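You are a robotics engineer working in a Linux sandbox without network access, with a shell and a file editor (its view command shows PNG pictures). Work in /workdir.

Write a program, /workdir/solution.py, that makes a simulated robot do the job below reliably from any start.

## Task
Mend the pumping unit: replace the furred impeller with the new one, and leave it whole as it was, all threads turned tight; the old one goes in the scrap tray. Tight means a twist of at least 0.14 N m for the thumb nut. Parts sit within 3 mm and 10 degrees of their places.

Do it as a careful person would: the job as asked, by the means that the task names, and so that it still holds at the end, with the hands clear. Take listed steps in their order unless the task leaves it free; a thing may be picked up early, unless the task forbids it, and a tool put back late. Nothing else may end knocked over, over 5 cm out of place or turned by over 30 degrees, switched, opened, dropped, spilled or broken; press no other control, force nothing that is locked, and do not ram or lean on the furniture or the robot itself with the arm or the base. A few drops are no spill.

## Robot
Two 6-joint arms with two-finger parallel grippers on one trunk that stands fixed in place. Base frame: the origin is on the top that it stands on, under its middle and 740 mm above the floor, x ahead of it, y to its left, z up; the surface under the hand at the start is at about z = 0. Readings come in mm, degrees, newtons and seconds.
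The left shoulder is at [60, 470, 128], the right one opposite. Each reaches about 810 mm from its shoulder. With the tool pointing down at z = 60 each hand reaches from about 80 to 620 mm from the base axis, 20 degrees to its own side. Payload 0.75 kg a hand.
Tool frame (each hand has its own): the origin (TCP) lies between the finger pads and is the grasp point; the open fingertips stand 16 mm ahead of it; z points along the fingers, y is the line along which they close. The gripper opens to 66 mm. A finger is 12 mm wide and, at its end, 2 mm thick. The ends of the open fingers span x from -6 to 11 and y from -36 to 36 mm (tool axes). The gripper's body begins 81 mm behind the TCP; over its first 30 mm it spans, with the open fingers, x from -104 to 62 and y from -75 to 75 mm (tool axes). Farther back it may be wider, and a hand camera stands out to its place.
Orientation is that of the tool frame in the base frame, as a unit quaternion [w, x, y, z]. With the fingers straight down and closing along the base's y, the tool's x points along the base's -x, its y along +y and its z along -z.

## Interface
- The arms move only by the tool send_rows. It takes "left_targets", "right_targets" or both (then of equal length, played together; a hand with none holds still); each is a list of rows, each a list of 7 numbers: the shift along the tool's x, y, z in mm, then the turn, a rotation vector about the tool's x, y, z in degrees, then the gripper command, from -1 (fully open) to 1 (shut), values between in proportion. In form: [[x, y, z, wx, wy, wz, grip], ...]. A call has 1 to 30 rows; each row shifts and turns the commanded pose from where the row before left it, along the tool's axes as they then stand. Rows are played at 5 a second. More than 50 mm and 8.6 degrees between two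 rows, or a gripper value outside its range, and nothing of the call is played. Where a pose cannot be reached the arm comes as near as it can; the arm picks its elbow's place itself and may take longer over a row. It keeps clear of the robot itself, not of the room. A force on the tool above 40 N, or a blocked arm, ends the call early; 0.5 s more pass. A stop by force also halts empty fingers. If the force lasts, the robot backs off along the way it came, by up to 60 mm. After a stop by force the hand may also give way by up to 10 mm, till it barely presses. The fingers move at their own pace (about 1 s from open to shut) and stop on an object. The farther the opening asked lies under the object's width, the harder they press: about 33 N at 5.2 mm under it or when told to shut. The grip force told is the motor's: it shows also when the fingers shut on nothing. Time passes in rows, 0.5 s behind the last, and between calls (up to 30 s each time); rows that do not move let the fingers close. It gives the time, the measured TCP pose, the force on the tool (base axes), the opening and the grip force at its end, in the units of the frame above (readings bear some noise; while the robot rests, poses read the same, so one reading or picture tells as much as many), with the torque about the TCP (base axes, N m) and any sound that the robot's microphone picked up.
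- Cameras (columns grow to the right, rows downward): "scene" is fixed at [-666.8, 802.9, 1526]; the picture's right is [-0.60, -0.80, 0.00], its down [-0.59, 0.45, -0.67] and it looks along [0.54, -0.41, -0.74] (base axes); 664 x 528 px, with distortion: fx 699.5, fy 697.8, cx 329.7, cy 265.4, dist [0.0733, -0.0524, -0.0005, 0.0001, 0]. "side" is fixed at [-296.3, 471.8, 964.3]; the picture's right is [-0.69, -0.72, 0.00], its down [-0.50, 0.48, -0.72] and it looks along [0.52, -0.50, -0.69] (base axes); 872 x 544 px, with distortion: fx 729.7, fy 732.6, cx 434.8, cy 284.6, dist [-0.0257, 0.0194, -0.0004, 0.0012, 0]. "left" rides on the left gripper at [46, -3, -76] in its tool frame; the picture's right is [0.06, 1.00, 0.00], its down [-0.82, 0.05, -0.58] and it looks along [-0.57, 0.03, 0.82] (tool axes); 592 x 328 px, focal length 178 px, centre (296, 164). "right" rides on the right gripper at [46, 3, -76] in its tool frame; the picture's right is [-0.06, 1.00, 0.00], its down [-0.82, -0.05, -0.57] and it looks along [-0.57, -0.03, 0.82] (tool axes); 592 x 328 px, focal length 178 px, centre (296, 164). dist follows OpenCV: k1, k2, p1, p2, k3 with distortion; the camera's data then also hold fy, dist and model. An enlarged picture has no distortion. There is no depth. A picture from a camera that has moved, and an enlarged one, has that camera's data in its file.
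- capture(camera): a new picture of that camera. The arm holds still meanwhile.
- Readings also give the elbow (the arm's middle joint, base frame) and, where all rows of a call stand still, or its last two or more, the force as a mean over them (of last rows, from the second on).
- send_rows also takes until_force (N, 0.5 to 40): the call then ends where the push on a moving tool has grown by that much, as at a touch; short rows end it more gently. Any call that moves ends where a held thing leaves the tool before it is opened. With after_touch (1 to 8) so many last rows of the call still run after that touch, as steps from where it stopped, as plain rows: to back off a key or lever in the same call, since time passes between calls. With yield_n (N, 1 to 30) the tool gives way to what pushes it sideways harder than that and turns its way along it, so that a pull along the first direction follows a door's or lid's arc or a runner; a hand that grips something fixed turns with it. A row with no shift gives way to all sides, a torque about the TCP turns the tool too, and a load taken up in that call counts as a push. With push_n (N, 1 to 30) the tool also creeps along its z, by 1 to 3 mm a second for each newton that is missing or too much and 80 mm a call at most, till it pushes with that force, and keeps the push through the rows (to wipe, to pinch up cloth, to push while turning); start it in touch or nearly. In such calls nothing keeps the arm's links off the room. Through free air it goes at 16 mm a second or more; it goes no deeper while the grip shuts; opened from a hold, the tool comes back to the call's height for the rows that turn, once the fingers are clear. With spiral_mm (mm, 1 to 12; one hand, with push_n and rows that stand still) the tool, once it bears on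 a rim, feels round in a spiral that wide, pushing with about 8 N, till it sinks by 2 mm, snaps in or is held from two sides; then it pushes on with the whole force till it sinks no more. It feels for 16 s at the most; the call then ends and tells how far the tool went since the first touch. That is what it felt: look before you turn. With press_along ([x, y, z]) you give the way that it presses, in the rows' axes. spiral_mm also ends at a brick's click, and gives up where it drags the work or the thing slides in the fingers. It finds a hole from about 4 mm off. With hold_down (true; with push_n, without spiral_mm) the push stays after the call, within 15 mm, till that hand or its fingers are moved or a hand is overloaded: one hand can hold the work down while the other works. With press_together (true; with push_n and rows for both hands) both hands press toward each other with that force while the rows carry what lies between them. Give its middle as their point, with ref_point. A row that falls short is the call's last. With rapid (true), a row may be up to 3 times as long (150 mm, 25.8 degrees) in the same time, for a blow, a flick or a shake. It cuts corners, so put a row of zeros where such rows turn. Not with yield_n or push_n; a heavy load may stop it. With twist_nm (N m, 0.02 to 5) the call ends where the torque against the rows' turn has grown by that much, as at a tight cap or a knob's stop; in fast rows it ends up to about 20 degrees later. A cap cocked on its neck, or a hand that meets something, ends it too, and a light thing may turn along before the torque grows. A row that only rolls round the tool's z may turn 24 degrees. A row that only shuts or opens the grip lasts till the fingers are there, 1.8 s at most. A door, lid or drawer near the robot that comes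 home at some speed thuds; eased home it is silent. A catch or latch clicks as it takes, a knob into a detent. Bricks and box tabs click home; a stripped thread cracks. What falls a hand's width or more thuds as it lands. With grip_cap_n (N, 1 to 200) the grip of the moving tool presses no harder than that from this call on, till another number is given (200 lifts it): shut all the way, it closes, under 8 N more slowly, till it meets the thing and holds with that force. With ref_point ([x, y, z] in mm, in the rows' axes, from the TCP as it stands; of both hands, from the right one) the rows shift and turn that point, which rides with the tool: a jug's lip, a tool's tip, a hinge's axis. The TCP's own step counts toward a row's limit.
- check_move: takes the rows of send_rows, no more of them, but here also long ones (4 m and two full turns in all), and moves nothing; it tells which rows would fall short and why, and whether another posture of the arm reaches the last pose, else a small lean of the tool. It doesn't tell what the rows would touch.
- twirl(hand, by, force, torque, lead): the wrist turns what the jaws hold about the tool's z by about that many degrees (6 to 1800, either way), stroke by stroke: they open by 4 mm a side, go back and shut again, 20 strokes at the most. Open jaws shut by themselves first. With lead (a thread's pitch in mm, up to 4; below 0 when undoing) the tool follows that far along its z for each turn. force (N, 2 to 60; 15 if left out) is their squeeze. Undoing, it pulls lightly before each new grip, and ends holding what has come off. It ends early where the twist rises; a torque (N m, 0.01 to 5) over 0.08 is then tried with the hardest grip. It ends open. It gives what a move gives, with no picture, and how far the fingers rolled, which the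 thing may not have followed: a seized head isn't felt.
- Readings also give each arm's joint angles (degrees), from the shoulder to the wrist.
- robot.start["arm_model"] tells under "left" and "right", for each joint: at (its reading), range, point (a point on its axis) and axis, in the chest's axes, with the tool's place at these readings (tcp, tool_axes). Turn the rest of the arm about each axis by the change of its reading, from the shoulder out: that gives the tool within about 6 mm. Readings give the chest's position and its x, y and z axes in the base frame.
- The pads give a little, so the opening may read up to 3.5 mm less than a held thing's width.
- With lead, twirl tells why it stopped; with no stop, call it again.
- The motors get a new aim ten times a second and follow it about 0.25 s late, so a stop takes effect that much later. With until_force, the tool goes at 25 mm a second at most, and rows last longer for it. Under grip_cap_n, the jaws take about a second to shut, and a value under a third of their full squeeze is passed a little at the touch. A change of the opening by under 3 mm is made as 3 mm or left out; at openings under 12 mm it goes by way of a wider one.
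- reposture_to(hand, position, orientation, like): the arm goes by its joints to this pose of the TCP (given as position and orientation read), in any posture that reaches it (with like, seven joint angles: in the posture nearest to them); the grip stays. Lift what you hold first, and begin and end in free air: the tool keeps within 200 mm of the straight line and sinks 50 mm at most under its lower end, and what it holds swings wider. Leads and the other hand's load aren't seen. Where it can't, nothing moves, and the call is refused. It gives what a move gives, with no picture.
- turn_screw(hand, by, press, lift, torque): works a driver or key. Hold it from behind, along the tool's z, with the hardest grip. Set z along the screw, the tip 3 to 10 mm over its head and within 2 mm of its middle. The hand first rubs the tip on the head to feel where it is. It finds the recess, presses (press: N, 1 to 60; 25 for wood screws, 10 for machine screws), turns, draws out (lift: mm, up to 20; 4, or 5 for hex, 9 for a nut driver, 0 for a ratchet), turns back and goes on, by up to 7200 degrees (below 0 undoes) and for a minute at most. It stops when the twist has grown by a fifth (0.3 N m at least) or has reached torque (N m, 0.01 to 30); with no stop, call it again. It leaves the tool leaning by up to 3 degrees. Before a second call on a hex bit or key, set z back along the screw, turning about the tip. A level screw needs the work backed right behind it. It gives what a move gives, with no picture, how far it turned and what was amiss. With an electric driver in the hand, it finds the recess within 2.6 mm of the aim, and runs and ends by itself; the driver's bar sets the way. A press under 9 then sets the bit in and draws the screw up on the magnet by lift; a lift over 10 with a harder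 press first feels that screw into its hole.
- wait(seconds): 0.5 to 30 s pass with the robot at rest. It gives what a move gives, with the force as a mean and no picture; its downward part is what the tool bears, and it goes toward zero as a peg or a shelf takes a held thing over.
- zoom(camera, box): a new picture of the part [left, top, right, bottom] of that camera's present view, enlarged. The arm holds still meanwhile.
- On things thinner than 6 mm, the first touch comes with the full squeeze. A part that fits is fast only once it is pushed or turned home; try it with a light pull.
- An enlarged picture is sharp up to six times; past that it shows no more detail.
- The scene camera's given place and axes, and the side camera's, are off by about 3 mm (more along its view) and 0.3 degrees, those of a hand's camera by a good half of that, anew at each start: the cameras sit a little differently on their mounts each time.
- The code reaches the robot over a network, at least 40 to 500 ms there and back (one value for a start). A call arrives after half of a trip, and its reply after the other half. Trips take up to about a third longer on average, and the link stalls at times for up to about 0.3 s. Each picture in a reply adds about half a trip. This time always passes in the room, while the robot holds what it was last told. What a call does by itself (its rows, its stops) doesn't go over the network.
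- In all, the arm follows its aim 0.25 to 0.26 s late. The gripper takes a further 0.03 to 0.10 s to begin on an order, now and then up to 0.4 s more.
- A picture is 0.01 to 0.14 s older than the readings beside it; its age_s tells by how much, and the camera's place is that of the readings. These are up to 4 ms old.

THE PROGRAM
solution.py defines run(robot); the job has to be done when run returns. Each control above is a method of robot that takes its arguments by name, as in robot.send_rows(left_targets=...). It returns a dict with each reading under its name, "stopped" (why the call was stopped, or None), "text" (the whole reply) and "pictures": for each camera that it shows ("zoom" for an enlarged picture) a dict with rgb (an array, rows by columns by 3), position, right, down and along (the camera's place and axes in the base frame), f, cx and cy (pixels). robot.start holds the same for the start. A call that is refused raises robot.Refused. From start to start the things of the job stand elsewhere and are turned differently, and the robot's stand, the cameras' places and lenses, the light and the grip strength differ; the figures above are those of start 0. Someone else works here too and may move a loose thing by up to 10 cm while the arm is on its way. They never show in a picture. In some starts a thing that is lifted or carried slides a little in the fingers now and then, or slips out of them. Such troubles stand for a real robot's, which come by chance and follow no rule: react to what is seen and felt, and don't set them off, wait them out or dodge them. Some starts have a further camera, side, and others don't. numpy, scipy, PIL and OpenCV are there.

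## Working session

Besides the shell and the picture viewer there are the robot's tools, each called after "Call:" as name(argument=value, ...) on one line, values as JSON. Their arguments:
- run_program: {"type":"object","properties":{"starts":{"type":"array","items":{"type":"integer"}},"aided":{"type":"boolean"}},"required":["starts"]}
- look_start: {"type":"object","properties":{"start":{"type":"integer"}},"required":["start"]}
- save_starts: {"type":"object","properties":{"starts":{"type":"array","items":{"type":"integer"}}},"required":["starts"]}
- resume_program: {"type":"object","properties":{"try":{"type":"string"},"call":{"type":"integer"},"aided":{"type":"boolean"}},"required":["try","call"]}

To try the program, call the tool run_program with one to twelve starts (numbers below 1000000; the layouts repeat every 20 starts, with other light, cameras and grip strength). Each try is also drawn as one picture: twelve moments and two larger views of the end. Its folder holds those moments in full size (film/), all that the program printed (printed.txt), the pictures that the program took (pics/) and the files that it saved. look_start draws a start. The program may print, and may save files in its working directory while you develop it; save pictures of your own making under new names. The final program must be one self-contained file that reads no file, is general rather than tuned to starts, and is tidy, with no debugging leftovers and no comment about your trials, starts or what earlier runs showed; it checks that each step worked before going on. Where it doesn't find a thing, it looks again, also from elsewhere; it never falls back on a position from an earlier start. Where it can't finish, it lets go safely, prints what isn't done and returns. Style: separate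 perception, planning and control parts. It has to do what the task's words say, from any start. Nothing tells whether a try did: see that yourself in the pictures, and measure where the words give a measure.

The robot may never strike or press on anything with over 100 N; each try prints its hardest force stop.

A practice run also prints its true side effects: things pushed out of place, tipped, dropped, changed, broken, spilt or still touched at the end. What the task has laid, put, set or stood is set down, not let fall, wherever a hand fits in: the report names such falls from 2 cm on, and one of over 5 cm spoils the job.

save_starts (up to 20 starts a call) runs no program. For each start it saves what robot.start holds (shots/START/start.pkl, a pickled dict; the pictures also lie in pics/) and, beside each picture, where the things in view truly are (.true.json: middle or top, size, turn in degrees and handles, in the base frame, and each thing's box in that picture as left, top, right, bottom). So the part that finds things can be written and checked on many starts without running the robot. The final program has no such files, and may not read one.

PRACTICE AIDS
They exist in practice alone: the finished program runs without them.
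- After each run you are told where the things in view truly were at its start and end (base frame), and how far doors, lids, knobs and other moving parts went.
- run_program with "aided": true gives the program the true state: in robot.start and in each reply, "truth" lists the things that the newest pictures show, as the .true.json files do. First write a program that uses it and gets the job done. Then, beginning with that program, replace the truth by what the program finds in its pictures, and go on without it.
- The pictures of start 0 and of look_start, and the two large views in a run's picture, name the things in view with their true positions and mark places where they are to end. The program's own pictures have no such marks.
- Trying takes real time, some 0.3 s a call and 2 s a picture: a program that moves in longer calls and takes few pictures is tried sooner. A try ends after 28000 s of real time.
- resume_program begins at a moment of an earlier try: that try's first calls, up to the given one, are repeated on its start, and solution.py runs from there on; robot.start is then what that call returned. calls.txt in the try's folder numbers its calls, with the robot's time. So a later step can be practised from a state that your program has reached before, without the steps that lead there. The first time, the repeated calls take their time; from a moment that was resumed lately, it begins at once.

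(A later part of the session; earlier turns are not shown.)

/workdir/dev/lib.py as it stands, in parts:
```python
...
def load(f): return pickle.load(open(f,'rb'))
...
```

```bash
cd /workdir; cat src/d_finding.py src/e_planning.py; cat dev/hooks.py; cat dev/L dev/S; ls; ls dev; ls runs 2>/dev/null | tail
```

```text
# ----------------------------------------------------------------------------
# Perception: finding and measuring things
# ----------------------------------------------------------------------------

TABLE_XS, TABLE_YS = (0.0, 560.0), (-520.0, 520.0)


def table_places(step):
    return level_grid(np.arange(*TABLE_XS, step), np.arange(*TABLE_YS, step))


def likely_places(views, thing, places, count=1, least=0.45):
    """Those of the places at which the views best show a round patch like the thing."""
    places = places.reshape(-1, 3)
    outline = circle(thing.radius, thing.rim, thing.colour, 16)
    poses = np.tile(np.eye(4), (len(places), 1, 1))
    poses[:, :3, 3] = places
    scores = np.array([pose_scores(view, outline, poses, 0.36 * thing.radius) for view in views])
    merit = np.where(scores.max(0) > least, (np.maximum(scores, 0) ** 2).sum(0), 0)
    found = []
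    while len(found) < count and merit.max() > 0:
        found.append(places[merit.argmax()])
        merit[level_distance(places, found[-1]) < thing.radius] = 0
    return found


def measure_mount(view, opening):
    """The camera's true pose in the tool frame, from the fingers in a view posed in that frame."""
    fit = fit_model(view, partial(finger_edges, opening), np.eye(4), [3, 3, 3, 0.01, 0.01, 0.01], [8, 5, 3, 1.5, 1])
    return inverse(fit.pose) @ view.pose if fit.good else view.pose


def measure_pump(view, guess, turn=6.0):
    """The whole pump, in a picture whose camera may be some degrees off."""
    plate = 188.0
    top = measure(view, partial(raised, strainer_edges, 134), guess, [12, 12, 6, 0.5, 0.5, 0.1], 5, plate).pose
    turns = itertools.product(steps_within(8, 1.6), steps_within(8, 1.6), steps_within(turn, min(6, turn / 2)))
    starts = best_poses(view, whole_pump_edges, top, [(0, 0, 0, *turn) for turn in turns], 7, plate, 3)
    fits = [fit_model(view, whole_pump_edges, start, [8, 8, 6, 4, 4, 4], [7, 4, 2, 1], plate) for start in starts]
    return max(fits, key=lambda fit: fit.count * fit.share)


def find_pump(view):
    """The whole pump's pose in any picture that shows it well, or None."""
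    strainer = make_things()[0]
    for place in likely_places([view], strainer, table_places(10) + UP * strainer.seat, count=2):
        fit = measure_pump(view, upright(place - UP * strainer.seat), turn=90)
        if fit.share > 0.7 and fit.count > 70:
            return fit.pose
    return None


def stood_up(pump, eye):
    """The pump upright on the table, with its top on the same line of sight."""
    ray = transform(pump, UP * PUMP_TOP) - eye
    top = eye + ray * (PUMP_TOP - eye[2]) / ray[2]
    return upright(top - UP * PUMP_TOP, yaw_of(pump))


def measure_part(view, part, guess, shift, tilt, model=None):
    """A part near the guess. Only a square hole shows how it is turned."""
    slack = [*shift, *tilt, 0.01]
    return measure(view, model or part.model, guess, slack, 2.0, part.height / 2)


def measure_key(view, part, fit):
    """The fit of an impeller again, with its turn."""
    def model(eye):
        return part.model(eye) + key_edges(eye)

    turns = [nudged(fit.pose, [0, 0, 0, 0, 0, turn]) for turn in steps_within(45, 2.5)]
    scores = [pose_scores(view, edges_in(view, key_edges, pose), [pose], 1.0)[0] for pose in turns]
    keyed = fit_model(view, model, turns[np.argmax(scores)], [1, 1, 1, 1, 1, 3], [1.2, 0.8, 0.6], part.height / 2)
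    contrast = match_edges(view, keyed.pose, edges_in(view, key_edges, keyed.pose), 0.6)[2]
    return keyed if np.sum(contrast > 0.03) > 0.45 * np.isfinite(contrast).sum() else Fit(fit.pose)


def measure_tray(view, tray, guess):
    changes = itertools.product(steps_within(24, 8), steps_within(24, 8), [0], [0], [0], steps_within(90, 10))
    starts = best_poses(view, tray.model, guess, changes, 10, count=3)
    fits = [fit_model(view, tray.model, start, [10, 10, 2, 0.3, 0.3, 8], [10, 6, 4, 2]) for start in starts]
    return max(fits, key=lambda fit: fit.count * fit.share)


def measure_on_table(view, thing, guess):
    """A thing that should stand on the table within a centimetre or so of the guess."""
    if isinstance(thing, Tray):
        return measure_tray(view, thing, guess)
    fit = measure_part(view, thing, guess, [5, 5, 1.5], [0.5, 0.5])
    return measure_key(view, thing, fit) if thing.keyed and fit.good else fit


def measure_on_pump(view, part, seat):
    """A part that is in line with the shaft, at home or above it."""
    guesses = [shifted(seat, UP * rise) for rise in np.arange(0, part.entry - part.seat + 4, 3)]
    fits = [fit_model(view, part.model, guess, [0.3, 0.3, 3, 1, 1, 0.01], [2, 1.2, 0.7], part.height / 2) for guess in guesses]
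    fit = max(fits, key=lambda fit: fit.count * fit.share)
    return measure_key(view, part, fit) if part.keyed and fit.good else fit


def measure_held(view, part, guess, tool):
    """A part between the fingers, where it may have slid or swung in their plane."""
    turn = upright((0, 0, 0), yaw_of(tool) - yaw_of(guess))
    fit = measure_part(view, part, guess @ turn, [2, 0.7, 1.5], [0.7, part.radius / 12])
    fit.pose = fit.pose @ inverse(turn)
    return measure_key(view, part, fit) if part.keyed and fit.good else fit


def bare_table(views, places):
    """Which of a 2-D array of places some view shows as bare table."""
    bare = np.zeros(places.shape[:2], bool)
    for view in views:
        shades = view.shades(places)
        grey = (np.abs(shades[..., 1]) < 0.13) & (np.abs(shades[..., 2]) < 0.06)
        if grey.sum() > 200:
            light = shades[..., 0] - np.median(shades[..., 0][grey])
            bare |= ndimage.binary_opening(grey & (light > -0.45) & (light < 0.25), np.ones((3, 3)))
    return bare


def calibrated(kinematics, sightings, pump):
    """The arm's model, corrected so that the pump lies where the hand's camera saw it.

    A sighting is the joints' readings and the pump's pose in the tool frame.
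    """
    lift = make_pose(UP * PUMP_TOP)
    usual = np.array([15, 15, 5, 2, 0.7, 0.7, 2, 2, 3])

    def misses(errors):
        arm = kinematics.corrected(errors[:3], errors[3:])
        rows = [errors / usual]
        for joints, seen in sightings:
            doubt = np.linalg.norm((seen @ lift)[:3, 3]) / 200 + 0.3
            rows.append(difference(arm.forward(joints) @ seen @ lift, pump @ lift) / np.repeat([doubt, 0.2], 3))
        return np.concatenate(rows)

    errors = least_squares(misses, np.zeros(9), x_scale=usual).x
    return kinematics.corrected(errors[:3], errors[3:])


# ----------------------------------------------------------------------------
# Planning: room on the table, and ways to hold the hand
# ----------------------------------------------------------------------------

PUMP_SLABS = [(65, 95, 0, 20), (42, 72, 0, 56), (0, 0, 51, 134), (0, 62, 9, 150), (0, 0, 46, 203)]
MAST_SLABS = [(0, 0, 62, 70), (0, 0, 35, 600)]
UNKNOWN_HEIGHT = 270.0
LOOKOUT_HEIGHT = 305.0


def slab_distance(points, pose, slab):
    half_x, half_y, rounding, height = slab
    local = transform(inverse(pose), points)
    level = np.linalg.norm(np.maximum(np.abs(local[..., :2]) - [half_x, half_y], 0), axis=-1) - rounding
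    return np.hypot(np.maximum(level, 0), np.maximum(local[..., 2] - height, 0))


def slab_corners(pose, slab):
    half_x, half_y, rounding, height = slab
    rings = [circle(rounding, z, LIGHT, 12, (x, y)).points
             for x in (-half_x, half_x) for y in (-half_y, half_y) for z in (0, height)]
    return transform(pose, np.vstack(rings))


def arm_spheres(kinematics, joints, opening):
    """Middles and radii of balls that fill the hand and the forearm."""
    balls = [(50, 0, -78, 14), (-55, 0, -112, 25), (-80, 0, -105, 27), (0, 0, -140, 35), (0, 0, -190, 40)]
    for side in (1, -1):
        balls += [(3, side * (opening / 2 + out), z, radius) for out, z, radius in ((4, 10, 8), (10, -20, 18), (12, -55, 22))]
        balls += [(0, side * y, -92, 22) for y in (18, 55)]
    balls = np.array(balls, float)
    tool, points, _ = kinematics.chain(joints)
    forearm = points[4] + np.outer([0.2, 0.4, 0.6], points[2] - points[4])
    return np.vstack([transform(tool, balls[:, :3]), forearm]), np.r_[balls[:, 3], 45, 45, 45]


def lookout(kinematics, target, stand_off=0.0, height=LOOKOUT_HEIGHT, farthest=500.0):
    """A pose of the hand short of the target, as seen from the shoulder."""
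    yaw = kinematics.outward_yaw(target)
    distance = np.clip(level_distance(target, kinematics.shoulder) - stand_off, 200, farthest)
    return pointing_down(kinematics.shoulder * [1, 1, 0] + heading(yaw) * distance + UP * height, yaw)


class Table:
    """What stands on the table: the pump, the mast, the loose things, and whatever else isn't bare."""

    STEP = 5.0

    def __init__(self, pump, things):
        self.pump, self.things = pump, things
        self.places = table_places(self.STEP)
        self.bare = np.zeros(self.places.shape[:2], bool)
        self.room = np.zeros(self.places.shape[:2])

    def fixtures(self):
        return [(self.pump, slab) for slab in PUMP_SLABS] + [(np.eye(4), slab) for slab in MAST_SLABS]

    def solids(self, but=()):
        loose = [thing for thing in self.things if thing not in but and thing.lies_about]
        return self.fixtures() + [(thing.pose, slab) for thing in loose for slab in thing.slabs()]

    def masked(self, view):
        """The view, with what the pump and the mast hide marked as hidden."""
        view = copy.copy(view)
        view.blocked = view.blocked.copy()
        for pose, (half_x, half_y, rounding, height) in self.fixtures():
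            view.block(slab_corners(pose, (half_x, half_y, rounding, min(height, view.eye[2] - 60))))
        return view

    def learn(self, views):
        self.bare |= bare_table([self.masked(view) for view in views], self.places)
        known = self.clearance(self.places) < 30
        self.room = ndimage.distance_transform_edt(np.pad(self.bare | known, 1))[1:-1, 1:-1] * self.STEP

    def clearance(self, points, but=()):
        return np.min([slab_distance(points, *solid) for solid in self.solids(but)], axis=0)

    def unknown_clearance(self, points):
        cells = np.moveaxis(points[..., :2] - self.places[0, 0, :2], -1, 0) / self.STEP
        level = ndimage.map_coordinates(self.room, cells, order=1, mode="nearest")
        return np.hypot(level, np.maximum(points[..., 2] - UNKNOWN_HEIGHT, 0))

    def open_places(self, thing):
        """Where a thing may stand."""
        places = table_places(max(4.0, thing.radius / 4)).reshape(-1, 3)
        return places[self.clearance(places, but=self.things) > 0.7 * thing.radius]

    def best_hand(self, kinematics, tools, opening, but):
        """Of these poses of the tool, the one with most room round the arm; None if none has any."""
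        best, best_merit = None, -np.inf
        for tool in tools:
            joints = kinematics.reaching(tool)
            if joints is None or kinematics.spare_reach(shifted(tool, UP * 50)) < 10:
                continue
            middles, radii = arm_spheres(kinematics, joints, opening)
            room = np.min(self.clearance(middles, but) - radii)
            doubtful = np.min(self.unknown_clearance(middles) - radii)
            merit = min(room, 25) + 0.3 * min(doubtful, 25) - 0.04 * abs(joints[5]) - 0.4 * tilt_of(tool)
            if room > 6 and merit > best_merit:
                best, best_merit = tool, merit
        return best

    def best_grasp(self, kinematics, part, leans=(0,), pose=None):
        """A grasp of the part; on an impeller the fingers go between the vanes if they can."""
        pose = part.pose if pose is None else pose
        for yaws in ([range(45, 360, 90)] if part.keyed else []) + [range(0, 360, 15)]:
            tools = [part.grasp(yaw_of(pose) + yaw, lean, pose) for yaw in yaws for lean in leans]
            tool = self.best_hand(kinematics, tools, part.gape, [part])
            if tool is not None:
                return tool
        return None

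    def best_release(self, kinematics, part, hold, place, container=None):
        """The pose in which to leave the held part at this place."""
        tools = [upright(place, yaw) @ inverse(hold) for yaw in range(0, 360, 15)]
        tool = self.best_hand(kinematics, tools, part.gape, [part, container])
        return None if tool is None else tool @ hold

    def free_spots(self, part, arms):
        """Bare places where each of these arms can grip the part, the handiest first."""
        places = self.places[::3, ::3].reshape(-1, 3)
        room = np.minimum(self.clearance(places, [part]), self.unknown_clearance(places)) - part.radius
        reach = np.array([level_distance(places, arm.shoulder) for arm in arms])
        cost = (level_distance(places, self.pump[:3, 3]) + 0.8 * reach.max(0) + 3 * np.maximum(0, 260 - reach.min(0))
                + 8 * np.maximum(0, max(30, 75 - part.radius) - room))
        cost[(room < 15) | (reach.max(0) > 580)] = np.inf
        while np.isfinite(cost.min()):
            place = places[cost.argmin()]
            cost[level_distance(places, place) < 25] = np.inf
            if all(self.best_grasp(arm, part, pose=upright(place)) is not None for arm in arms):
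                yield place


# ---- development hooks (not part of the final program) ----
import pickle, time, traceback, sys, os
np.set_printoptions(precision=1, suppress=True, linewidth=170)
LOG = open('log.txt', 'w'); REC = []; STATE = dict(n=0, t=0, truth={}, depth=0, fits=[])
def log(*a): print(f"{STATE['n']:4d} {STATE['t']:6.1f}", ' ' * STATE['depth'], *a, file=LOG, flush=True)
class Spy:
    def __init__(s, robot): s.r = robot; s.start = robot.start; s.Refused = robot.Refused; s.keep('start', {}, robot.start)
    def keep(s, name, k, r):
        r2 = dict(r); r2['pictures'] = {c: {**p, 'rgb': cv2.imencode('.png', p['rgb'])[1]} for c, p in r['pictures'].items()}
        REC.append((name, k, r2)); STATE['t'] = r.get('t', STATE['t'])
        if r['pictures']: STATE['truth'] = {t['name']: t for t in r.get('truth', [])}; STATE['pic'] = STATE['n']
    def __getattr__(s, name):
        def call(**k):
            r = getattr(s.r, name)(**k); STATE['n'] += 1; s.keep(name, k, r)
            extra = [l for l in r['text'].split('\n') if not l.startswith(('right_', 'left_', 'chest', 't:', 'stops so far', 'left joints', 'right joints'))] if name == 'send_rows' else []
            if extra: log('!!', ' | '.join(extra)[:300])
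            return r
        return call
def brief(x):
    if isinstance(x, np.ndarray) and x.shape == (4, 4): return f"<{x[0,3]:.1f} {x[1,3]:.1f} {x[2,3]:.1f} y{yaw_of(x):.1f} t{tilt_of(x):.1f}>"
    if isinstance(x, Fit): return f"{brief(x.pose)} {x.share:.2f}/{x.count}"
    if isinstance(x, Thing): return x.name
    if isinstance(x, Arm): return x.side
    if isinstance(x, (float, np.floating)): return f'{x:.2f}'
    if isinstance(x, np.ndarray) and x.ndim > 1: return '.'
    if isinstance(x, (int, str, bool, type(None), np.ndarray, np.bool_)): return str(x)
    return '.'
def trace(cls, names, after=None):
    for name in names:
        if not hasattr(cls, name): continue
        def wrapper(self, *a, _f=getattr(cls, name), _n=name, **k):
            if not after: log(_n, *map(brief, a)); STATE['depth'] += 1
            try: r = _f(self, *a, **k)
            except Exception as e:
                log(_n, 'raised', repr(e)); raise
            finally:
                if not after: STATE['depth'] -= 1
            if after: log(_n, after(self, a, r))
            return r
        setattr(cls, name, wrapper)
def armstate(arm, a, r):
    e = f"err {-difference(arm.model.within_reach(a[0]), arm.pose)}" if a and isinstance(a[0], np.ndarray) and a[0].shape == (4, 4) else ' '.join(map(brief, a))
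    return f"{arm.side[0]} {e} at {brief(arm.pose)} F{arm.force} tw {arm.twist:.2f} o {arm.opening:.1f} q6 {arm.joints[5]:.0f} {'' if r is None else r}"
trace(Arm, ['move', 'settle', 'shut', 'relax', 'roll', 'strain', 'set_opening'], armstate)
trace(Bench, [n for n, f in vars(Bench).items() if callable(f) and n not in ('__init__', 'use', 'arm_for', 'rest')])
trace(Repair, [n for n, f in vars(Repair).items() if callable(f) and n not in ('__init__', 'on_pump', 'outward_yaw', 'home_yaw', 'steps', 'attempt', 'trace')])
def true_of(name):
    t = STATE['truth'].get(name)
    return '' if t is None or 'centre' not in t else f"TRUE {t['centre'][:2]} z{t['foot_top_z'][0]} y{t['yaw']} t{t['tilt']}"
def spy_fit(name):
    f = globals()[name]
    def wrapper(view, *a, **k):
        STATE['in'] = STATE.get('in', 0) + 1
        try: r = f(view, *a, **k)
        finally: STATE['in'] -= 1
        if not STATE['in']:
            thing = a[0] if a and isinstance(a[0], Thing) else None
            if name == 'measure': log('* pump top off by', transform(r.pose, UP * 170) - transform(a[1], UP * 170), brief(r)[-20:])
            else: log('*', name, *map(brief, a[:2]), '->', brief(r), true_of(thing.name if thing else 'strainer'))
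            STATE['fits'].append(dict(fn=name, n=STATE.get('pic'), cam=view.pose.copy(), f=view.focal, thing=thing and thing.name, args=[x for x in a if isinstance(x, (np.ndarray, list, float))],
                pose=getattr(r, 'pose', r), share=getattr(r, 'share', 1), truth=STATE['truth'], blocked=np.packbits(view.blocked), fingers=STATE.get('fingers')))
        return r
    globals()[name] = wrapper
for _n in [n for n in list(globals()) if n.startswith('measure') and n != 'measure_mount'] + ['find_pump']: spy_fit(_n)
_look = Arm.look
def look(self, *a, **k):
    STATE['fingers'] = (self.pose, self.opening); return _look(self, *a, **k)
Arm.look = look
SNAPS = {}
def snapshot(rep, label):
    b = rep.bench
    if b.table is None: return
    arms = {a.side: {**{k: copy.deepcopy(v) for k, v in vars(a).items() if isinstance(v, (np.ndarray, float, int))}, 'model': dict(vars(a.model)), 'held': a.held and a.held.name} for a in b.arms}
    SNAPS[STATE['n']] = dict(label=label, arms=arms, things={t.name: (copy.deepcopy(t.pose), t.lost) for t in b.things}, key_yaw=rep.key_yaw, main=b.main.side, table=(b.table.pump.copy(), np.packbits(b.table.bare)))
for _n in ('remove', 'scrap', 'refit', 'enter', 'press_home', 'screw_on', 'tighten', 'unscrew'):
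    def _w(self, *a, _f=getattr(Repair, _n), _n=_n):
        snapshot(self, ' '.join([_n, *map(brief, a)])); return _f(self, *a)
    setattr(Repair, _n, _w)
def restore(robot, run, n):
    d = pickle.load(open(f'/workdir/runs/{run}/rec.pkl', 'rb')); start = d['rec'][0][2]; s = d['snaps'][n]
    robot.start = {**start, 'pictures': {c: {**p, 'rgb': cv2.imdecode(p['rgb'], 1)} for c, p in start['pictures'].items()}}
    REC[:] = [d['rec'][0]] + [None] * n; STATE['n'] = n
    rep = Repair(robot); b = rep.bench; named = {t.name: t for t in b.things}
    for name, (pose, lost) in s['things'].items(): named[name].pose, named[name].lost = pose, lost
    for a in b.arms:
        v = dict(s['arms'][a.side]); a.model = copy.copy(a.nominal); vars(a.model).update(v.pop('model')); a.held = named.get(v.pop('held')); vars(a).update(v)
    b.main, b.helper = sorted(b.arms, key=lambda a: a.side != s['main']); rep.key_yaw = s['key_yaw']
    b.table = Table(s['table'][0], b.things); b.table.bare = np.unpackbits(s['table'][1])[:b.table.bare.size].reshape(b.table.bare.shape).astype(bool); b.table.learn([])
    log('resumed at', s['label']); return rep
def go_on(rep, first):
    steps = rep.steps()[first:]
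    while steps and rep.attempt(steps[0][1]): steps.pop(0)
    rep.attempt(rep.withdraw); print('left:', [n for n, _ in steps])
_run = run
def run(robot):
    t0 = time.time()
    try: _run(Spy(robot))
    except Exception: log(traceback.format_exc()); print(traceback.format_exc()[-600:])
    finally:
        pickle.dump(dict(rec=REC, fits=STATE['fits'], snaps=SNAPS), open('rec.pkl', 'wb'))
        print('calls', STATE['n'], 'sim', STATE['t'], 'real', round(time.time() - t0), 'cpu', round(time.process_time()))
#!/bin/bash
# L runglob from to [grep-v pattern]
grep -v '^ \[' /workdir/runs/$1/log.txt | awk -v a=$2 -v b=$3 '$1>=a && $1<=b' | sed 's/stops so far: [0-9]*, the hardest at [0-9]* N//' | grep -v "!! *$\|set_opening\|relax\|sight_pump\|measure_hold\|let_go${4:+\|$4}" | sed 's/  */ /g' | cut -c1-150
#!/usr/bin/env python3
# S run side from to : heights and forces call by call
import sys,pickle,numpy as np
d=pickle.load(open(f'/workdir/runs/{sys.argv[1]}/rec.pkl','rb')); s=sys.argv[2]
for a in sys.argv[3:]:
    a,b=map(int,a.split('-')); print(a,' '.join('%.1f/%.0f'%(r[s+'_position'][2],r.get(s+'_mean force',r[s+'_contact_force'])[2]) for _,_,r in d['rec'][a:b+1]))
__pycache__
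dev
pics
runs
shots
solution.py
src
start0
L
S
arm0.py
base.py
build.sh
e1.py
e10.py
e11.py
e12.py
e13.py
e14.py
e15.py
e16.py
e17.py
e18.py
e19.py
e2.py
e20.py
e21.py
e22.py
e23.py
e3.py
e4.py
e5.py
e6.py
e7.py
e8.py
e9.py
gm.py
hooks.py
kin0.py
kin1.py
kin2.py
layouts.py
lead.py
lib.py
mont.py
plot.py
pnp0.py
refit.py
replay.py
seen.pkl
src_old
t0.py
t1.py
t10.py
t11.py
t12.py
t13.py
t14.py
t15.py
t16.py
t17.py
t18.py
t19.py
t2.py
t20.py
t3.py
t4.py
t5.py
t6.py
t7.py
t8.py
t9.py
t_fing.py
tri.py
x1.py
x2.py
030_start0
031_start0
032_start0
033_start0
033_start9
034_start0
035_start0
035_start13
035_start5
035_start9
```

```bash
cd /workdir; cat dev/x2.py; cat dev/lib.py; ls runs/035_start9; dev/L 035_start9 0 2000 | grep -n "refit\|fetch\|enter\|screw_on\|tighten\|Trouble\|raised" | head -40; python3 - <<'E'
import pickle
d=pickle.load(open('/workdir/runs/035_start9/rec.pkl','rb'))
print({k:v['label'] for k,v in d['snaps'].items()})
print(d['rec'][5][2]['text'])
print(d['rec'][5][2].keys())
E
```

```text
def show(arm, part, tag):
    v = arm.look(part.bulk(arm.held_pose)); log(tag, 'held', brief(arm.held_pose), 'tool', brief(arm.pose), 'F', arm.force, true_of(part.name))
def _run(robot):
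    rep = restore(robot, '033_start0', 214); b = rep.bench; arm = rep.arm; part = rep.new
    arm.travel(rep.on_pump(part.mouth + 8, rep.home_yaw(part)) @ inverse(arm.hold))
    b.measure_hold(arm); b.sight_pump(part.bulk(arm.held_pose))
    tool = rep.on_pump(0, rep.home_yaw(part)) @ inverse(arm.hold)
    arm.move(shifted(tool, UP * (part.mouth + 4)), step=6)
    arm.come_down(shifted(tool, UP * (part.mouth + 2)), 0.5)
    arm.move(shifted(tool, UP * (part.entry - 6)), step=2, touching=True)
    show(arm, part, 'blocked')
    for a in (4, -8, 8, -4):
        arm.roll(a, step=2); show(arm, part, f'roll {a}')
    goal = shifted(tool, UP * 135)
    for i in range(14):
        height, slopes = arm.pose[2, 3], arm.model.jacobian(arm.joints)
        harder = 2 * np.degrees(slopes[2]) / 1000 * arm.LOADED_GIVE
        back = 0.6 * (arm.model.solve(at_height(goal, height), arm.joints) - arm.joints)
        arm.play([arm.aim - harder + back]); show(arm, part, f'push {i} lead {arm.aim - arm.joints}')
import sys,pickle,glob,json,time
sys.path.insert(0,'/workdir/dev')
for _f in sorted(glob.glob('/workdir/src/*.py')): exec(compile(open(_f).read(),_f,'exec'))
from PIL import Image
np.set_printoptions(precision=2,suppress=True,linewidth=170)
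def load(f): return pickle.load(open(f,'rb'))
campose=camera_pose
def toolpose(r,h): return make_pose(r[h+'_position'],Rotation.from_quat(np.roll(r[h+'_orientation'],-1)).as_matrix())
def sheet(ims,cols,width=1900,out='/workdir/pics/m.png'):
    ims=list(ims); h=max(i.shape[0] for i in ims); w=max(i.shape[1] for i in ims)
    ims=[np.pad(i,((0,h-i.shape[0]),(0,w-i.shape[1]),(0,0))) for i in ims]
    while len(ims)%cols: ims.append(np.zeros_like(ims[0]))
    W=np.vstack([np.hstack(ims[i:i+cols]) for i in range(0,len(ims),cols)])
    im=Image.fromarray(W)
    if W.shape[1]>width: im=im.resize((width,int(W.shape[0]*width/W.shape[1])),Image.LANCZOS)
    im.save(out)
def overlay(view,pose,model,reach=1.,scale=1,gain=None,match=True,text=''):
    im=view.raw.astype(np.float32); g=gain or 170/np.percentile(im,80)
    im=np.clip(im*g,0,255).astype(np.uint8); im[view.blocked>0]=(im[view.blocked>0]*.6+[0,0,60]).astype(np.uint8)
    im=cv2.resize(im,None,fx=scale,fy=scale,interpolation=cv2.INTER_CUBIC)
    if model is not None:
        e=model(transform(inverse(pose),view.eye)) if callable(model) else model; px=view.project(transform(pose,e.points))
        pl,n,c=match_edges(view,pose,e,reach)
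        f=lambda p:tuple(int(x) for x in np.clip(((p+.5)*scale-.5)*16,-1e6,1e6))
        tol=np.maximum(1.2,.3*view.focal[0]/np.linalg.norm(transform(pose,e.points)-view.eye,axis=1))
        for p,q,cc,t in zip(px,pl,c,tol):
            if not np.isfinite(cc): continue
            ok=cc>.03
            cv2.circle(im,f(p),20,(255,255,0) if ok and np.linalg.norm(p-q)<t else (255,0,255),-1,cv2.LINE_AA,4)
    if text: cv2.putText(im,text,(4,16),0,.5,(0,0,0),3); cv2.putText(im,text,(4,16),0,.5,(0,255,255),1)
    return im
def mount(h):
    s=1 if h=='left' else -1
    return make_pose([46.5,-2.75*s,-75.45],Rotation.from_matrix([[0.06*s,-0.8168,-0.5738],[0.9982,0.0491*s,0.0343*s],[0,-0.5748,0.8183]]).as_matrix())
def block_fingers(v,op,tool):
    for s in (1,-1): v.block(transform(tool,finger_bulk(op,s)),.015)
def fit_mount(pic,h,op):
    v=View(pic,mount(h))
    f=fit_model(v,partial(finger_edges,op),np.eye(4),[3,3,3,.01,.01,.01],[8,5,3,1.5,1])
    return inverse(f.pose)@mount(h)
def truth0(n):
    T={}
    for f in glob.glob(f'/workdir/shots/{n%20}/**/*.true.json',recursive=True):
        for t in json.load(open(f))['things']: T[t['name']]=t
    return T
def bundle(items,model,G,free,reach=2.,iters=3,slack=(30,30,30,10,10,10),pivot=0,prior=3.):
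    """items: list of [view,pose,model]; refines G[free] and the poses in place"""
    for it in range(iters):
        H=np.eye(len(free))/prior**2; g=np.zeros(len(free)); keep=[]; tot=[]
        for item in items:
            v,pose=item[:2]; mdl=item[2] if len(item)>2 else model
            sl=item[3] if len(item)>3 else slack
            eye=transform(inverse(pose),v.eye); e=mdl(eye,G)
            pl,n,c=match_edges(v,pose,e,reach); ok=np.nan_to_num(c)>.04
            if ok.sum()<10: keep.append(None); continue
            res=lambda P,pts:np.sum((v.project(transform(P,pts))-pl)*n,1)[ok]
            r=res(pose,e.points); w=1/(1+(r/(.35*reach+.4))**2)**2; tot+=list(r)
            at=lambda x,pose=pose:nudged(pose,x,pivot)
            Jp=np.array([res(at(s),e.points)-r for s in np.eye(6)*1e-3]).T/1e-3
            Jg=[]
            for k in free:
                e2=mdl(eye,{**G,k:G[k]+1e-6})
                Jg.append((res(pose,e2.points)-r)/1e-6 if len(e2)==len(e) else 0*r)
            Jg=np.array(Jg).T.reshape(len(r),len(free))
            A=Jp.T@(Jp*w[:,None])+np.diag(np.array(sl,float)**-2); B=Jp.T@(Jg*w[:,None]); a=Jp.T@(w*r)
            Ai=np.linalg.inv(A)
            H+=Jg.T@(Jg*w[:,None])-B.T@Ai@B; g+=Jg.T@(w*r)-B.T@Ai@a; keep.append((Ai,B,a,at))
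        dG=-np.linalg.solve(H,g) if free else np.zeros(0)
        for k,x in zip(free,dG): G[k]+=x
        for item,kp in zip(items,keep):
            if kp: Ai,B,a,at=kp; item[1]=at(-Ai@(a+B@dG))
    sd=np.sqrt(np.diag(np.linalg.inv(H)))*.5 if free else []
    print('med|r| %.2f n %d'%(np.median(np.abs(tot)),len(tot)),' '.join(f'{k}={G[k]:.2f}±{s:.2f}' for k,s in zip(free,sd)))
def recview(d,fit):
    name,k,r=d['rec'][fit['n']]; p=list(r['pictures'].values())[0] if len(r['pictures'])==1 else None
    v=View({**p,'rgb':cv2.imdecode(p['rgb'],1)},fit['cam']); v.blocked=np.unpackbits(fit['blocked'])[:v.blocked.size].reshape(v.blocked.shape); return v
def rectify(v,pose,z,half=30,ppm=10):
    g=(np.arange(2*half*ppm)+.5)/ppm-half; P=np.stack([*np.meshgrid(g,-g),np.full((len(g),len(g)),z)],-1)
    px=v.project(transform(pose,P)).astype(np.float32); im=cv2.remap(v.raw,px,None,cv2.INTER_CUBIC); im=np.clip(im*(200/np.percentile(im,95)),0,255).astype(np.uint8)
    for t in range(-half,half,5):
        for s in range(-half,half,5): cv2.circle(im,((t+half)*ppm,(s+half)*ppm),2 if t and s else 3,(0,255,255),-1)
    return im
calls.txt
film
film.png
log.txt
pics
printed.txt
rec.pkl
solution.py
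238: 228 465.6 refit new impeller
240: 228 465.6 fetch new impeller
256: 242 496.7 enter new impeller
273: 268 542.8 refit thumb nut
275: 268 542.8 fetch thumb nut
290: 287 578.8 enter thumb nut
298: 295 597.7 screw_on
341: 355 772.5 roll raised Trouble('the thumb nut slipped out of the fingers')
342: 355 772.5 screw_on raised Trouble('the thumb nut slipped out of the fingers')
343: 355 772.5 refit raised Trouble('the thumb nut slipped out of the fingers')
346: 356 775.3 refit thumb nut
411: 419 917.1 fetch thumb nut
426: 437 949.9 enter thumb nut
434: 445 968.6 screw_on
442: 455 994.3 grip raised Trouble('the fingers missed the thumb nut')
443: 455 994.3 regrip_nut raised Trouble('the fingers missed the thumb nut')
444: 455 994.3 screw_on raised Trouble('the fingers missed the thumb nut')
445: 455 994.3 refit raised Trouble('the fingers missed the thumb nut')
448: 456 997.0 refit thumb nut
510: 515 1112.0 find raised Trouble('the thumb nut is nowhere to be seen')
511: 515 1112.0 remove raised Trouble('the thumb nut is nowhere to be seen')
512: 515 1112.0 refit raised Trouble('the thumb nut is nowhere to be seen')
514: 515 1112.0 refit thumb nut
579: 576 1228.2 find raised Trouble('the thumb nut is nowhere to be seen')
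580: 576 1228.2 remove raised Trouble('the thumb nut is nowhere to be seen')
581: 576 1228.2 refit raised Trouble('the thumb nut is nowhere to be seen')
583: 576 1228.2 refit thumb nut
647: 636 1344.7 find raised Trouble('the thumb nut is nowhere to be seen')
648: 636 1344.7 remove raised Trouble('the thumb nut is nowhere to be seen')
649: 636 1344.7 refit raised Trouble('the thumb nut is nowhere to be seen')
{30: 'remove strainer', 55: 'remove inlet cover', 77: 'remove thumb nut', 83: 'unscrew', 142: 'scrap', 228: 'remove new impeller', 242: 'enter new impeller', 251: 'press_home new impeller', 268: 'remove thumb nut', 287: 'enter thumb nut', 295: 'screw_on', 356: 'remove thumb nut', 362: 'unscrew', 437: 'enter thumb nut', 445: 'screw_on', 456: 'remove thumb nut', 515: 'remove thumb nut', 576: 'remove thumb nut'}
taken
dict_keys(['stopped', 'text', 'taken', 'truth', 'pictures'])
```

```bash
cd /workdir; dev/L 035_start9 268 360; python3 - <<'E'
import pickle
d=pickle.load(open('/workdir/runs/035_start9/rec.pkl','rb'))
for n in (1,2,290):
    print(d['rec'][n][0]); print(d['rec'][n][2]['text'][:1500]); print(list(d['rec'][n][2].keys()))
print(d['rec'][0][2]['arm_model']['left'])
E
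```

```text
 268 542.8 * measure_on_pump new impeller <293.6 100.2 142.0 y-0.0 t0.0> -> <293.6 100.1 143.0 y0.8 t0.2> 0.87/145 TRUE [300.0, 100.0] z142.0 y1.0 t0
 268 542.8 refit thumb nut
 268 542.8 remove thumb nut
 268 542.8 fetch thumb nut
 268 542.8 find thumb nut
 268 542.8 look_for left thumb nut [299.9 379.6 0. ]
 269 546.1 move l err [-0.1 0.6 -1.8 -0.1 -0.1 0. ] at <294.7 98.7 229.2 y-44.4 t0.5> F[-2.5 3.7 -4.6] tw -0.01 o 30.0 q6 -13 
 270 549.6 move l err [-1.6 0.9 3.8 -0.9 -0.6 -0.1] at <298.3 380.5 308.8 y-20.2 t1.1> F[ 6. -2.4 3.8] tw 0.05 o 30.0 q6 -0 
 272 549.6 * measure_on_table thumb nut <300.0 384.0 0.0 y150.0 t0.0> -> <299.7 383.2 -1.0 y150.0 t0.3> 0.68/60 TRUE [308.0, 381.0] z0.0 y167.0 t0
 272 549.6 pick_up left thumb nut
 272 549.6 hover left thumb nut <299.7 383.2 18.0 y-60.0 t0.0>
 274 556.6 move l err [-1.6 1. 2.3 -0.3 0.4 0.3] at <298.1 384.2 53.3 y-59.7 t0.5> F[ 0.6 -0.9 3.7] tw -0.03 o 33.9 q6 40 
 275 556.6 * measure_part thumb nut <299.7 383.2 -0.0 y150.0 t0.0> -> <300.5 379.3 -2.8 y150.0 t0.2> 0.88/83 TRUE [308.0, 381.0] z0.0 y167.0 t0
 275 556.6 grip left thumb nut <300.5 379.3 15.2 y-60.0 t0.0>
 276 560.5 move l err [ 1.4 0.2 0.5 -0. -0.3 -0.1] at <301.9 379.5 17.7 y-60.1 t0.3> F[0.6 0.6 6.7] tw 0.03 o 33.9 q6 39 
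 284 573.5 settle l err [ 2.1 -1. 4.8 -2.4 -8. -1. ] at <302.6 378.3 20.0 y-60.7 t8.4> F[-0. 1.3 9.9] tw -0.03 o 34.3 q6 39 
 286 576.4 shut l 200 at <302.4 377.6 20.0 y-60.7 t8.4> F[-0.4 -0.3 0.3] tw -0.00 o 20.7 q6 39 
 287 578.8 move l err [ 3.2 -1.4 6.6 -0.7 -1.7 0.1] at <305.5 376.2 56.7 y-60.4 t10.2> F[ 0.6 -0.6 -6.5] tw 0.02 o 20.7 q6 39 
 287 578.8 enter thumb nut
 288 581.7 move l err [-0.7 0.4 0.1 0.1 -0.2 0. ] at <304.8 376.6 237.3 y-60.4 t10.3> F[ 1.4 0.1 -4.7] tw -0.04 o 20.7 q6 39 
 290 589.7 move l err [ 0.5 -1.2 0. 0.5 -0.5 0. ] at <295.7 101.9 237.3 y102.8 t8.2> F[-6.2 9.7 -6.1] tw -0.00 o 20.7 q6 -160 
 291 591.8 move l err [-1.2 -1.7 -2. 0.3 0.3 0. ] at <294.0 101.4 203.5 y102.8 t8.7> F[ 7.1 -10.6 3.2] tw 0.04 o 20.7 q6 -159 
 292 591.8 * measure_held thumb nut <292.3 98.6 181.0 y-46.5 t0.4> -> <292.9 99.5 183.2 y-46.5 t0.5> 0.78/57 TRUE [301.0, 97.0] z182.0 y-34.0 t7
 293 591.8 * pump top off by [-1.1 1.4 1. ] 0 y0.2 t0.3> 0.77/95
 294 594.9 move l err [-0.3 -0.1 -3.2 0.2 0.2 -0.1] at <294.2 101.9 196.1 y102.8 t8.6> F[ 7.4 -10.3 3.2] tw -0.09 o 20.7 q6 -159 
 295 597.7 move l err [-0.1 0.5 1.4 -0.1 -0.2 -0.1] at <294.5 102.6 186.7 y102.7 t8.1> F[ 5.9 -9.1 5.1] tw 0.00 o 20.3 q6 -159 
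 295 597.7 screw_on
 297 609.3 roll l 319.08 at <292.8 100.3 186.0 y143.6 t7.8> F[-0.3 -3.8 -4.6] tw 0.04 o 20.3 q6 160 False
 297 609.3 regrip_nut 167.99 -160.00
 300 616.2 roll l -319.67 at <292.9 100.6 186.5 y103.0 t7.8> F[ 0.3 -0.9 0.3] tw -0.02 o 33.9 q6 -159 False
 300 616.2 grip left thumb nut <293.6 100.2 186.0 y103.0 t0.0> 22
 302 619.5 shut l 22 at <294.5 101.4 186.8 y103.4 t7.8> F[ 0.9 -0.7 0. ] tw 0.01 o 21.1 q6 -160 
 304 630.4 roll l 319.79 at <294.9 98.5 186.9 y143.7 t7.2> F[ 2.9 -5.2 0.2] tw 0.06 o 20.3 q6 160 False
 304 630.4 regrip_nut 167.28 -160.00
 307 637.6 roll l -319.29 at <294.5 99.4 187.5 y103.3 t7.4> F[ 2. -3.3 0.3] tw 0.02 o 33.1 q6 -160 False
 307 637.6 grip left thumb nut <293.6 100.2 185.3 y103.3 t0.0> 22
 310 642.5 settle l err [0.4 0.3 0. 4.1 6.5 0.2] at <294.0 100.6 185.3 y103.8 t7.7> F[ 3.5 -5.1 3.4] tw -0.00 o 33.1 q6 -160 
 312 645.4 shut l 22 at <294.7 100.3 185.1 y103.9 t7.5> F[ 0. 0.3 -0.1] tw 0.03 o 21.4 q6 -160 
 314 656.8 roll l 320.25 at <295.0 98.5 184.9 y144.0 t7.1> F[ 3.9 -6.3 0.6] tw 0.05 o 20.3 q6 159 False
 314 656.8 regrip_nut 166.57 -160.00
 317 664.3 roll l -319.25 at <295.2 98.5 187.0 y103.7 t7.0> F[-3.1 4.8 -2.7] tw -0.06 o 33.1 q6 -160 False
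 317 664.3 grip left thumb nut <293.6 100.2 184.6 y103.7 t0.0> 22
 318 666.0 settle l err [ 0.1 0.2 -0.3 4.3 6.4 -0.2] at <293.7 100.4 184.2 y103.8 t7.7> F[ 2.6 -3.3 0.3] tw -0.03 o 33.1 q6 -160 
 320 669.0 shut l 22 at <294.4 101.5 182.7 y104.0 t7.7> F[ 3.6 -3.5 -0. ] tw 0.01 o 21.1 q6 -160 
 322 681.6 roll l 320.46 at <294.8 98.6 182.7 y143.4 t7.1> F[ 4.3 -6.5 0.2] tw 0.08 o 20.3 q6 160 False
 322 681.6 regrip_nut 165.86 -160.00
 325 688.5 roll l -319.93 at <294.5 98.8 182.6 y103.4 t7.2> F[ 1.2 -1.8 0.5] tw -0.04 o 33.1 q6 -160 False
 325 688.5 grip left thumb nut <293.6 100.2 183.9 y103.4 t0.0> 22
 326 690.1 settle l err [ 0.3 -0.2 -0.7 4.4 6.1 -0.2] at <293.9 100.0 183.1 y103.4 t7.6> F[-1.5 2.7 -4.3] tw 0.01 o 33.1 q6 -160 
 328 693.1 shut l 22 at <294.6 100.9 184.3 y103.6 t7.5> F[-0.2 0. -0.1] tw 0.02 o 21.1 q6 -160 
 330 703.3 roll l 320.06 at <294.2 99.0 185.4 y143.3 t7.2> F[ 2.5 -5.3 0.6] tw 0.06 o 20.3 q6 160 False
 330 703.3 regrip_nut 165.15 -160.00
 333 710.2 roll l -320.08 at <294.0 98.8 186.4 y103.3 t7.1> F[ 0.3 -0.2 -0.5] tw -0.03 o 33.1 q6 -160 False
 333 710.2 grip left thumb nut <293.6 100.2 183.1 y103.3 t0.0> 22
 334 711.9 settle l err [ 0.6 -0.2 -0.1 4.3 5.9 -0.1] at <294.2 100.0 183.0 y103.4 t7.3> F[ 3.9 -6.7 3.2] tw 0.00 o 33.1 q6 -160 
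 336 714.8 shut l 22 at <294.7 100.4 182.9 y103.5 t7.2> F[ 4.3 -6.7 3. ] tw 0.00 o 21.1 q6 -160 
 338 725.9 roll l 320.02 at <294.9 98.5 183.0 y143.3 t7.0> F[ 0.9 -3.4 -0.1] tw 0.09 o 20.3 q6 160 False
 338 725.9 regrip_nut 164.44 -160.00
 341 733.3 roll l -319.98 at <294.9 98.3 184.8 y103.0 t7.0> F[-3.4 5.5 -4.1] tw -0.06 o 33.1 q6 -160 False
 341 733.3 grip left thumb nut <293.6 100.2 182.4 y103.0 t0.0> 22
 342 734.9 settle l err [-0.2 0.5 -0.9 4.6 6. -0.2] at <293.4 100.7 181.5 y103.0 t7.5> F[ 3.6 -5.4 2. ] tw -0.01 o 33.1 q6 -160 
 344 738.0 shut l 22 at <294.3 100.8 181.5 y103.2 t7.5> F[ 3.1 -5.1 0.1] tw 0.05 o 21.1 q6 -160 
 346 748.9 roll l 319.72 at <294.9 98.6 181.8 y143.3 t6.8> F[ 4.3 -8.3 0.2] tw 0.05 o 20.3 q6 160 False
 346 748.9 regrip_nut 163.73 -160.00
 349 755.9 roll l -319.83 at <294.6 98.1 183.6 y103.1 t6.8> F[ 1.6 -2.2 0.6] tw 0.02 o 33.1 q6 -160 False
 349 755.9 grip left thumb nut <293.6 100.2 181.7 y103.1 t0.0> 22
 350 757.6 settle l err [ 0.2 -0.4 -0.5 4.5 5.8 0.1] at <293.8 99.8 181.2 y103.5 t7.3> F[ 2.8 -4.4 0.9] tw 0.03 o 33.1 q6 -160 
 352 760.4 shut l 22 at <294.7 100.4 181.0 y103.6 t7.3> F[ 2.8 -4. -0.2] tw 0.05 o 21.1 q6 -160 
 354 771.2 !! | stopped in row 14 (left hand): the torque grew by the amount asked; the commanded pose is now the measured one
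 355 772.5 roll raised Trouble('the thumb nut slipped out of the fingers')
 355 772.5 screw_on raised Trouble('the thumb nut slipped out of the fingers')
 355 772.5 refit raised Trouble('the thumb nut slipped out of the fingers')
 355 772.5 clear_hands
 356 775.3 move l err [-2.1 -1.4 0.1 -0. 0.2 -0.1] at <308.2 102.5 245.1 y-165.2 t5.4> F[-6.8 9.5 -6. ] tw 0.03 o 0.0 q6 109 
 356 775.3 refit thumb nut
 356 775.3 remove thumb nut
 356 775.3 inspect thumb nut
 356 775.3 hover left thumb nut <293.6 100.2 181.0 y-57.1 t0.0>
 358 782.6 move l err [-1.5 -0.7 1.4 -0. 0.1 -0. ] at <292.1 99.5 215.4 y-57.2 t0.1> F[ 6.3 -9.4 3.8] tw 0.02 o 33.9 q6 -1 
 359 782.6 * pump top off by [ 0.9 -1.3 -0.8] y0.1 t0.5> 0.90/184
 360 782.6 * measure_on_pump thumb nut <293.6 100.2 163.0 y91.3 t0.0> -> <293.8 100.2 162.8 y91.3 t0.7> 0.62/58 TRUE [300.0, 100.0] z163.0 y29.0 t0
 360 782.6 take_off thumb nut
 360 782.6 hover left thumb nut <293.8 100.2 180.8 y-57.1 t0.0>
 360 782.6 inspect thumb nut
send_rows
t: 2.2
left_position: [300.7, 470.3, 326.7]
left_orientation: [-0.002, 0.002, 1.0, 0.002]
left_contact_force: [-0.2, 0.5, 1.1]
left_mean force: [0.38, 0.53, 0.67]
left_ft_torque: [0.07, 0.06, 0.0]
left_opening: 65.9
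left_finger_force: 0.1
left_joint angles: [0.2, -19.3, 0.0, 90.7, -0.3, 108.8, -0.1]
left_elbow: [16.9, 469.9, 431.0]
right_position: [305.1, -181.0, 329.2]
right_orientation: [-0.003, 0.001, 1.0, -0.006]
right_contact_force: [-0.5, -1.9, -2.9]
right_mean force: [-2.52, -3.67, -4.4]
right_ft_torque: [0.15, -0.03, 0.03]
right_opening: 65.9
right_finger_force: 0.1
right_joint angles: [49.8, 8.6, 0.0, 59.2, -0.2, 112.9, 49.7]
right_elbow: [127.0, -391.0, 415.9]
right joints allow a turn about the tool's z of: [120.0, -220.0]
chest position: [-0.1, -0.1, 127.9]
chest axes: [[1.0, 0.0, 0.0], [0.0, 1.0, 0.0], [0.0, 0.0, 1.0]]
['stopped', 'text', 't', 'left_position', 'left_orientation', 'left_contact_force', 'left_mean force', 'left_ft_torque', 'left_opening', 'left_finger_force', 'left_joint angles', 'left_elbow', 'right_position', 'right_orientation', 'right_contact_force', 'right_mean force', 'right_ft_torque', 'right_opening', 'right_finger_force', 'right_joint angles', 'right_elbow', "right joints allow a turn about the tool's z of", 'chest position', 'chest axes', 'truth', 'pictures']
send_rows
t: 5.7
left_position: [300.7, 470.2, 326.7]
left_orientation: [-0.002, 0.002, 1.0, 0.002]
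left_contact_force: [2.0, -0.2, 0.0]
left_mean force: [0.35, 0.5, 0.34]
left_ft_torque: [0.01, 0.01, 0.01]
left_opening: 65.9
left_finger_force: 0.0
left_joint angles: [0.2, -19.3, 0.0, 90.7, -0.2, 108.8, -0.1]
left_elbow: [16.9, 469.9, 431.0]
right_position: [227.5, -472.5, 329.5]
right_orientation: [0.003, 0.001, 1.0, 0.011]
right_contact_force: [5.2, 1.1, 5.2]
right_mean force: [5.58, 0.64, 5.43]
right_ft_torque: [-0.06, -0.18, -0.06]
right_opening: 65.9
right_finger_force: 0.0
right_joint angles: [-2.3, -32.4, 0.0, 99.7, 1.3, 112.4, -1.8]
right_elbow: [-49.8, -466.0, 412.9]
right joints allow a turn about the tool's z of: [170.0, -170.0]
chest position: [-0.1, -0.1, 127.9]
chest axes: [[1.0, 0.0, 0.0], [0.0, 1.0, 0.0], [0.0, 0.0, 1.0]]
['stopped', 'text', 't', 'left_position', 'left_orientation', 'left_contact_force', 'left_mean force', 'left_ft_torque', 'left_opening', 'left_finger_force', 'left_joint angles', 'left_elbow', 'right_position', 'right_orientation', 'right_contact_force', 'right_mean force', 'right_ft_torque', 'right_opening', 'right_finger_force', 'right_joint angles', 'right_elbow', "right joints allow a turn about the tool's z of", 'chest position', 'chest axes', 'truth', 'pictures']
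send_rows
t: 589.7
left_position: [302.3, 100.2, 236.4]
left_orientation: [0.003, 0.783, -0.619, -0.062]
left_contact_force: [-6.3, 9.7, -6.5]
left_mean force: [-6.15, 9.65, -6.1]
left_ft_torque: [-0.18, -0.19, 0.0]
left_opening: 20.7
left_finger_force: 31.9
left_joint angles: [55.6, 22.4, 0.0, 57.6, 2.6, 106.5, 159.5]
left_elbow: [155.9, 329.9, 383.0]
right_position: [226.1, -474.2, 330.1]
right_orientation: [0.0, 0.003, 1.0, 0.022]
right_contact_force: [0.0, -0.5, 0.1]
right_mean force: [0.07, 0.01, 0.17]
right_ft_torque: [-0.01, -0.02, -0.03]
right_opening: 30.0
right_finger_force: 0.0
right_joint angles: [-4.5, -32.3, 0.0, 99.5, 2.7, 113.0, -3.2]
right_elbow: [-50.1, -461.1, 413.1]
left joints allow a turn about the tool's z of: [330.0, -10.0]
chest position: [-0.1, -0.1, 127.9]
chest axes: [[1.0, 0.0, 0.0], [0.0, 1.0, 0.0], [0.0, 0.0, 1.0]]
stops so far: 1, the hardest at 44 N
['stopped', 'text', 't', 'left_position', 'left_orientation', 'left_contact_force', 'left_mean force', 'left_ft_torque', 'left_opening', 'left_finger_force', 'left_joint angles', 'left_elbow', 'right_position', 'right_orientation', 'right_contact_force', 'right_mean force', 'right_ft_torque', 'right_opening', 'right_finger_force', 'right_joint angles', 'right_elbow', "left joints allow a turn about the tool's z of", 'chest position', 'chest axes', 'stops so far', 'truth', 'pictures']
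{'at': [0.15, -19.28, 0.01, 90.72, -0.26, 108.8, -0.14], 'range': [[-175.0, 175.0], [-104.0, 70.0], [0.0, 0.0], [2.0, 178.0], [-175.0, 175.0], [-105.0, 126.0], [-175.0, 175.0]], 'point': [[60.0, 470.0, -48.0], [60.0, 470.0, 0.0], [60.0, 470.0, 0.0], [17.1, 470.1, 302.9], [206.7, 469.6, 366.6], [301.5, 469.4, 398.4], [301.1, 469.8, 293.6]], 'axis': [[0.0, 0.0, -1.0], [0.0027, 1.0, 0.0], [0.0, 0.0, 0.0], [0.0027, 1.0, 0.0], [-0.948, 0.0025, -0.3184], [0.0013, 1.0, 0.0043], [0.0041, -0.0043, 1.0]], 'slides': [False, False, False, False, False, False, False], 'tcp': [300.8, 470.2, 198.6], 'tool_axes': [[-1.0, 0.0029, 0.0034], [0.0029, 1.0, 0.0042], [-0.0033, 0.0043, -1.0]]}
```

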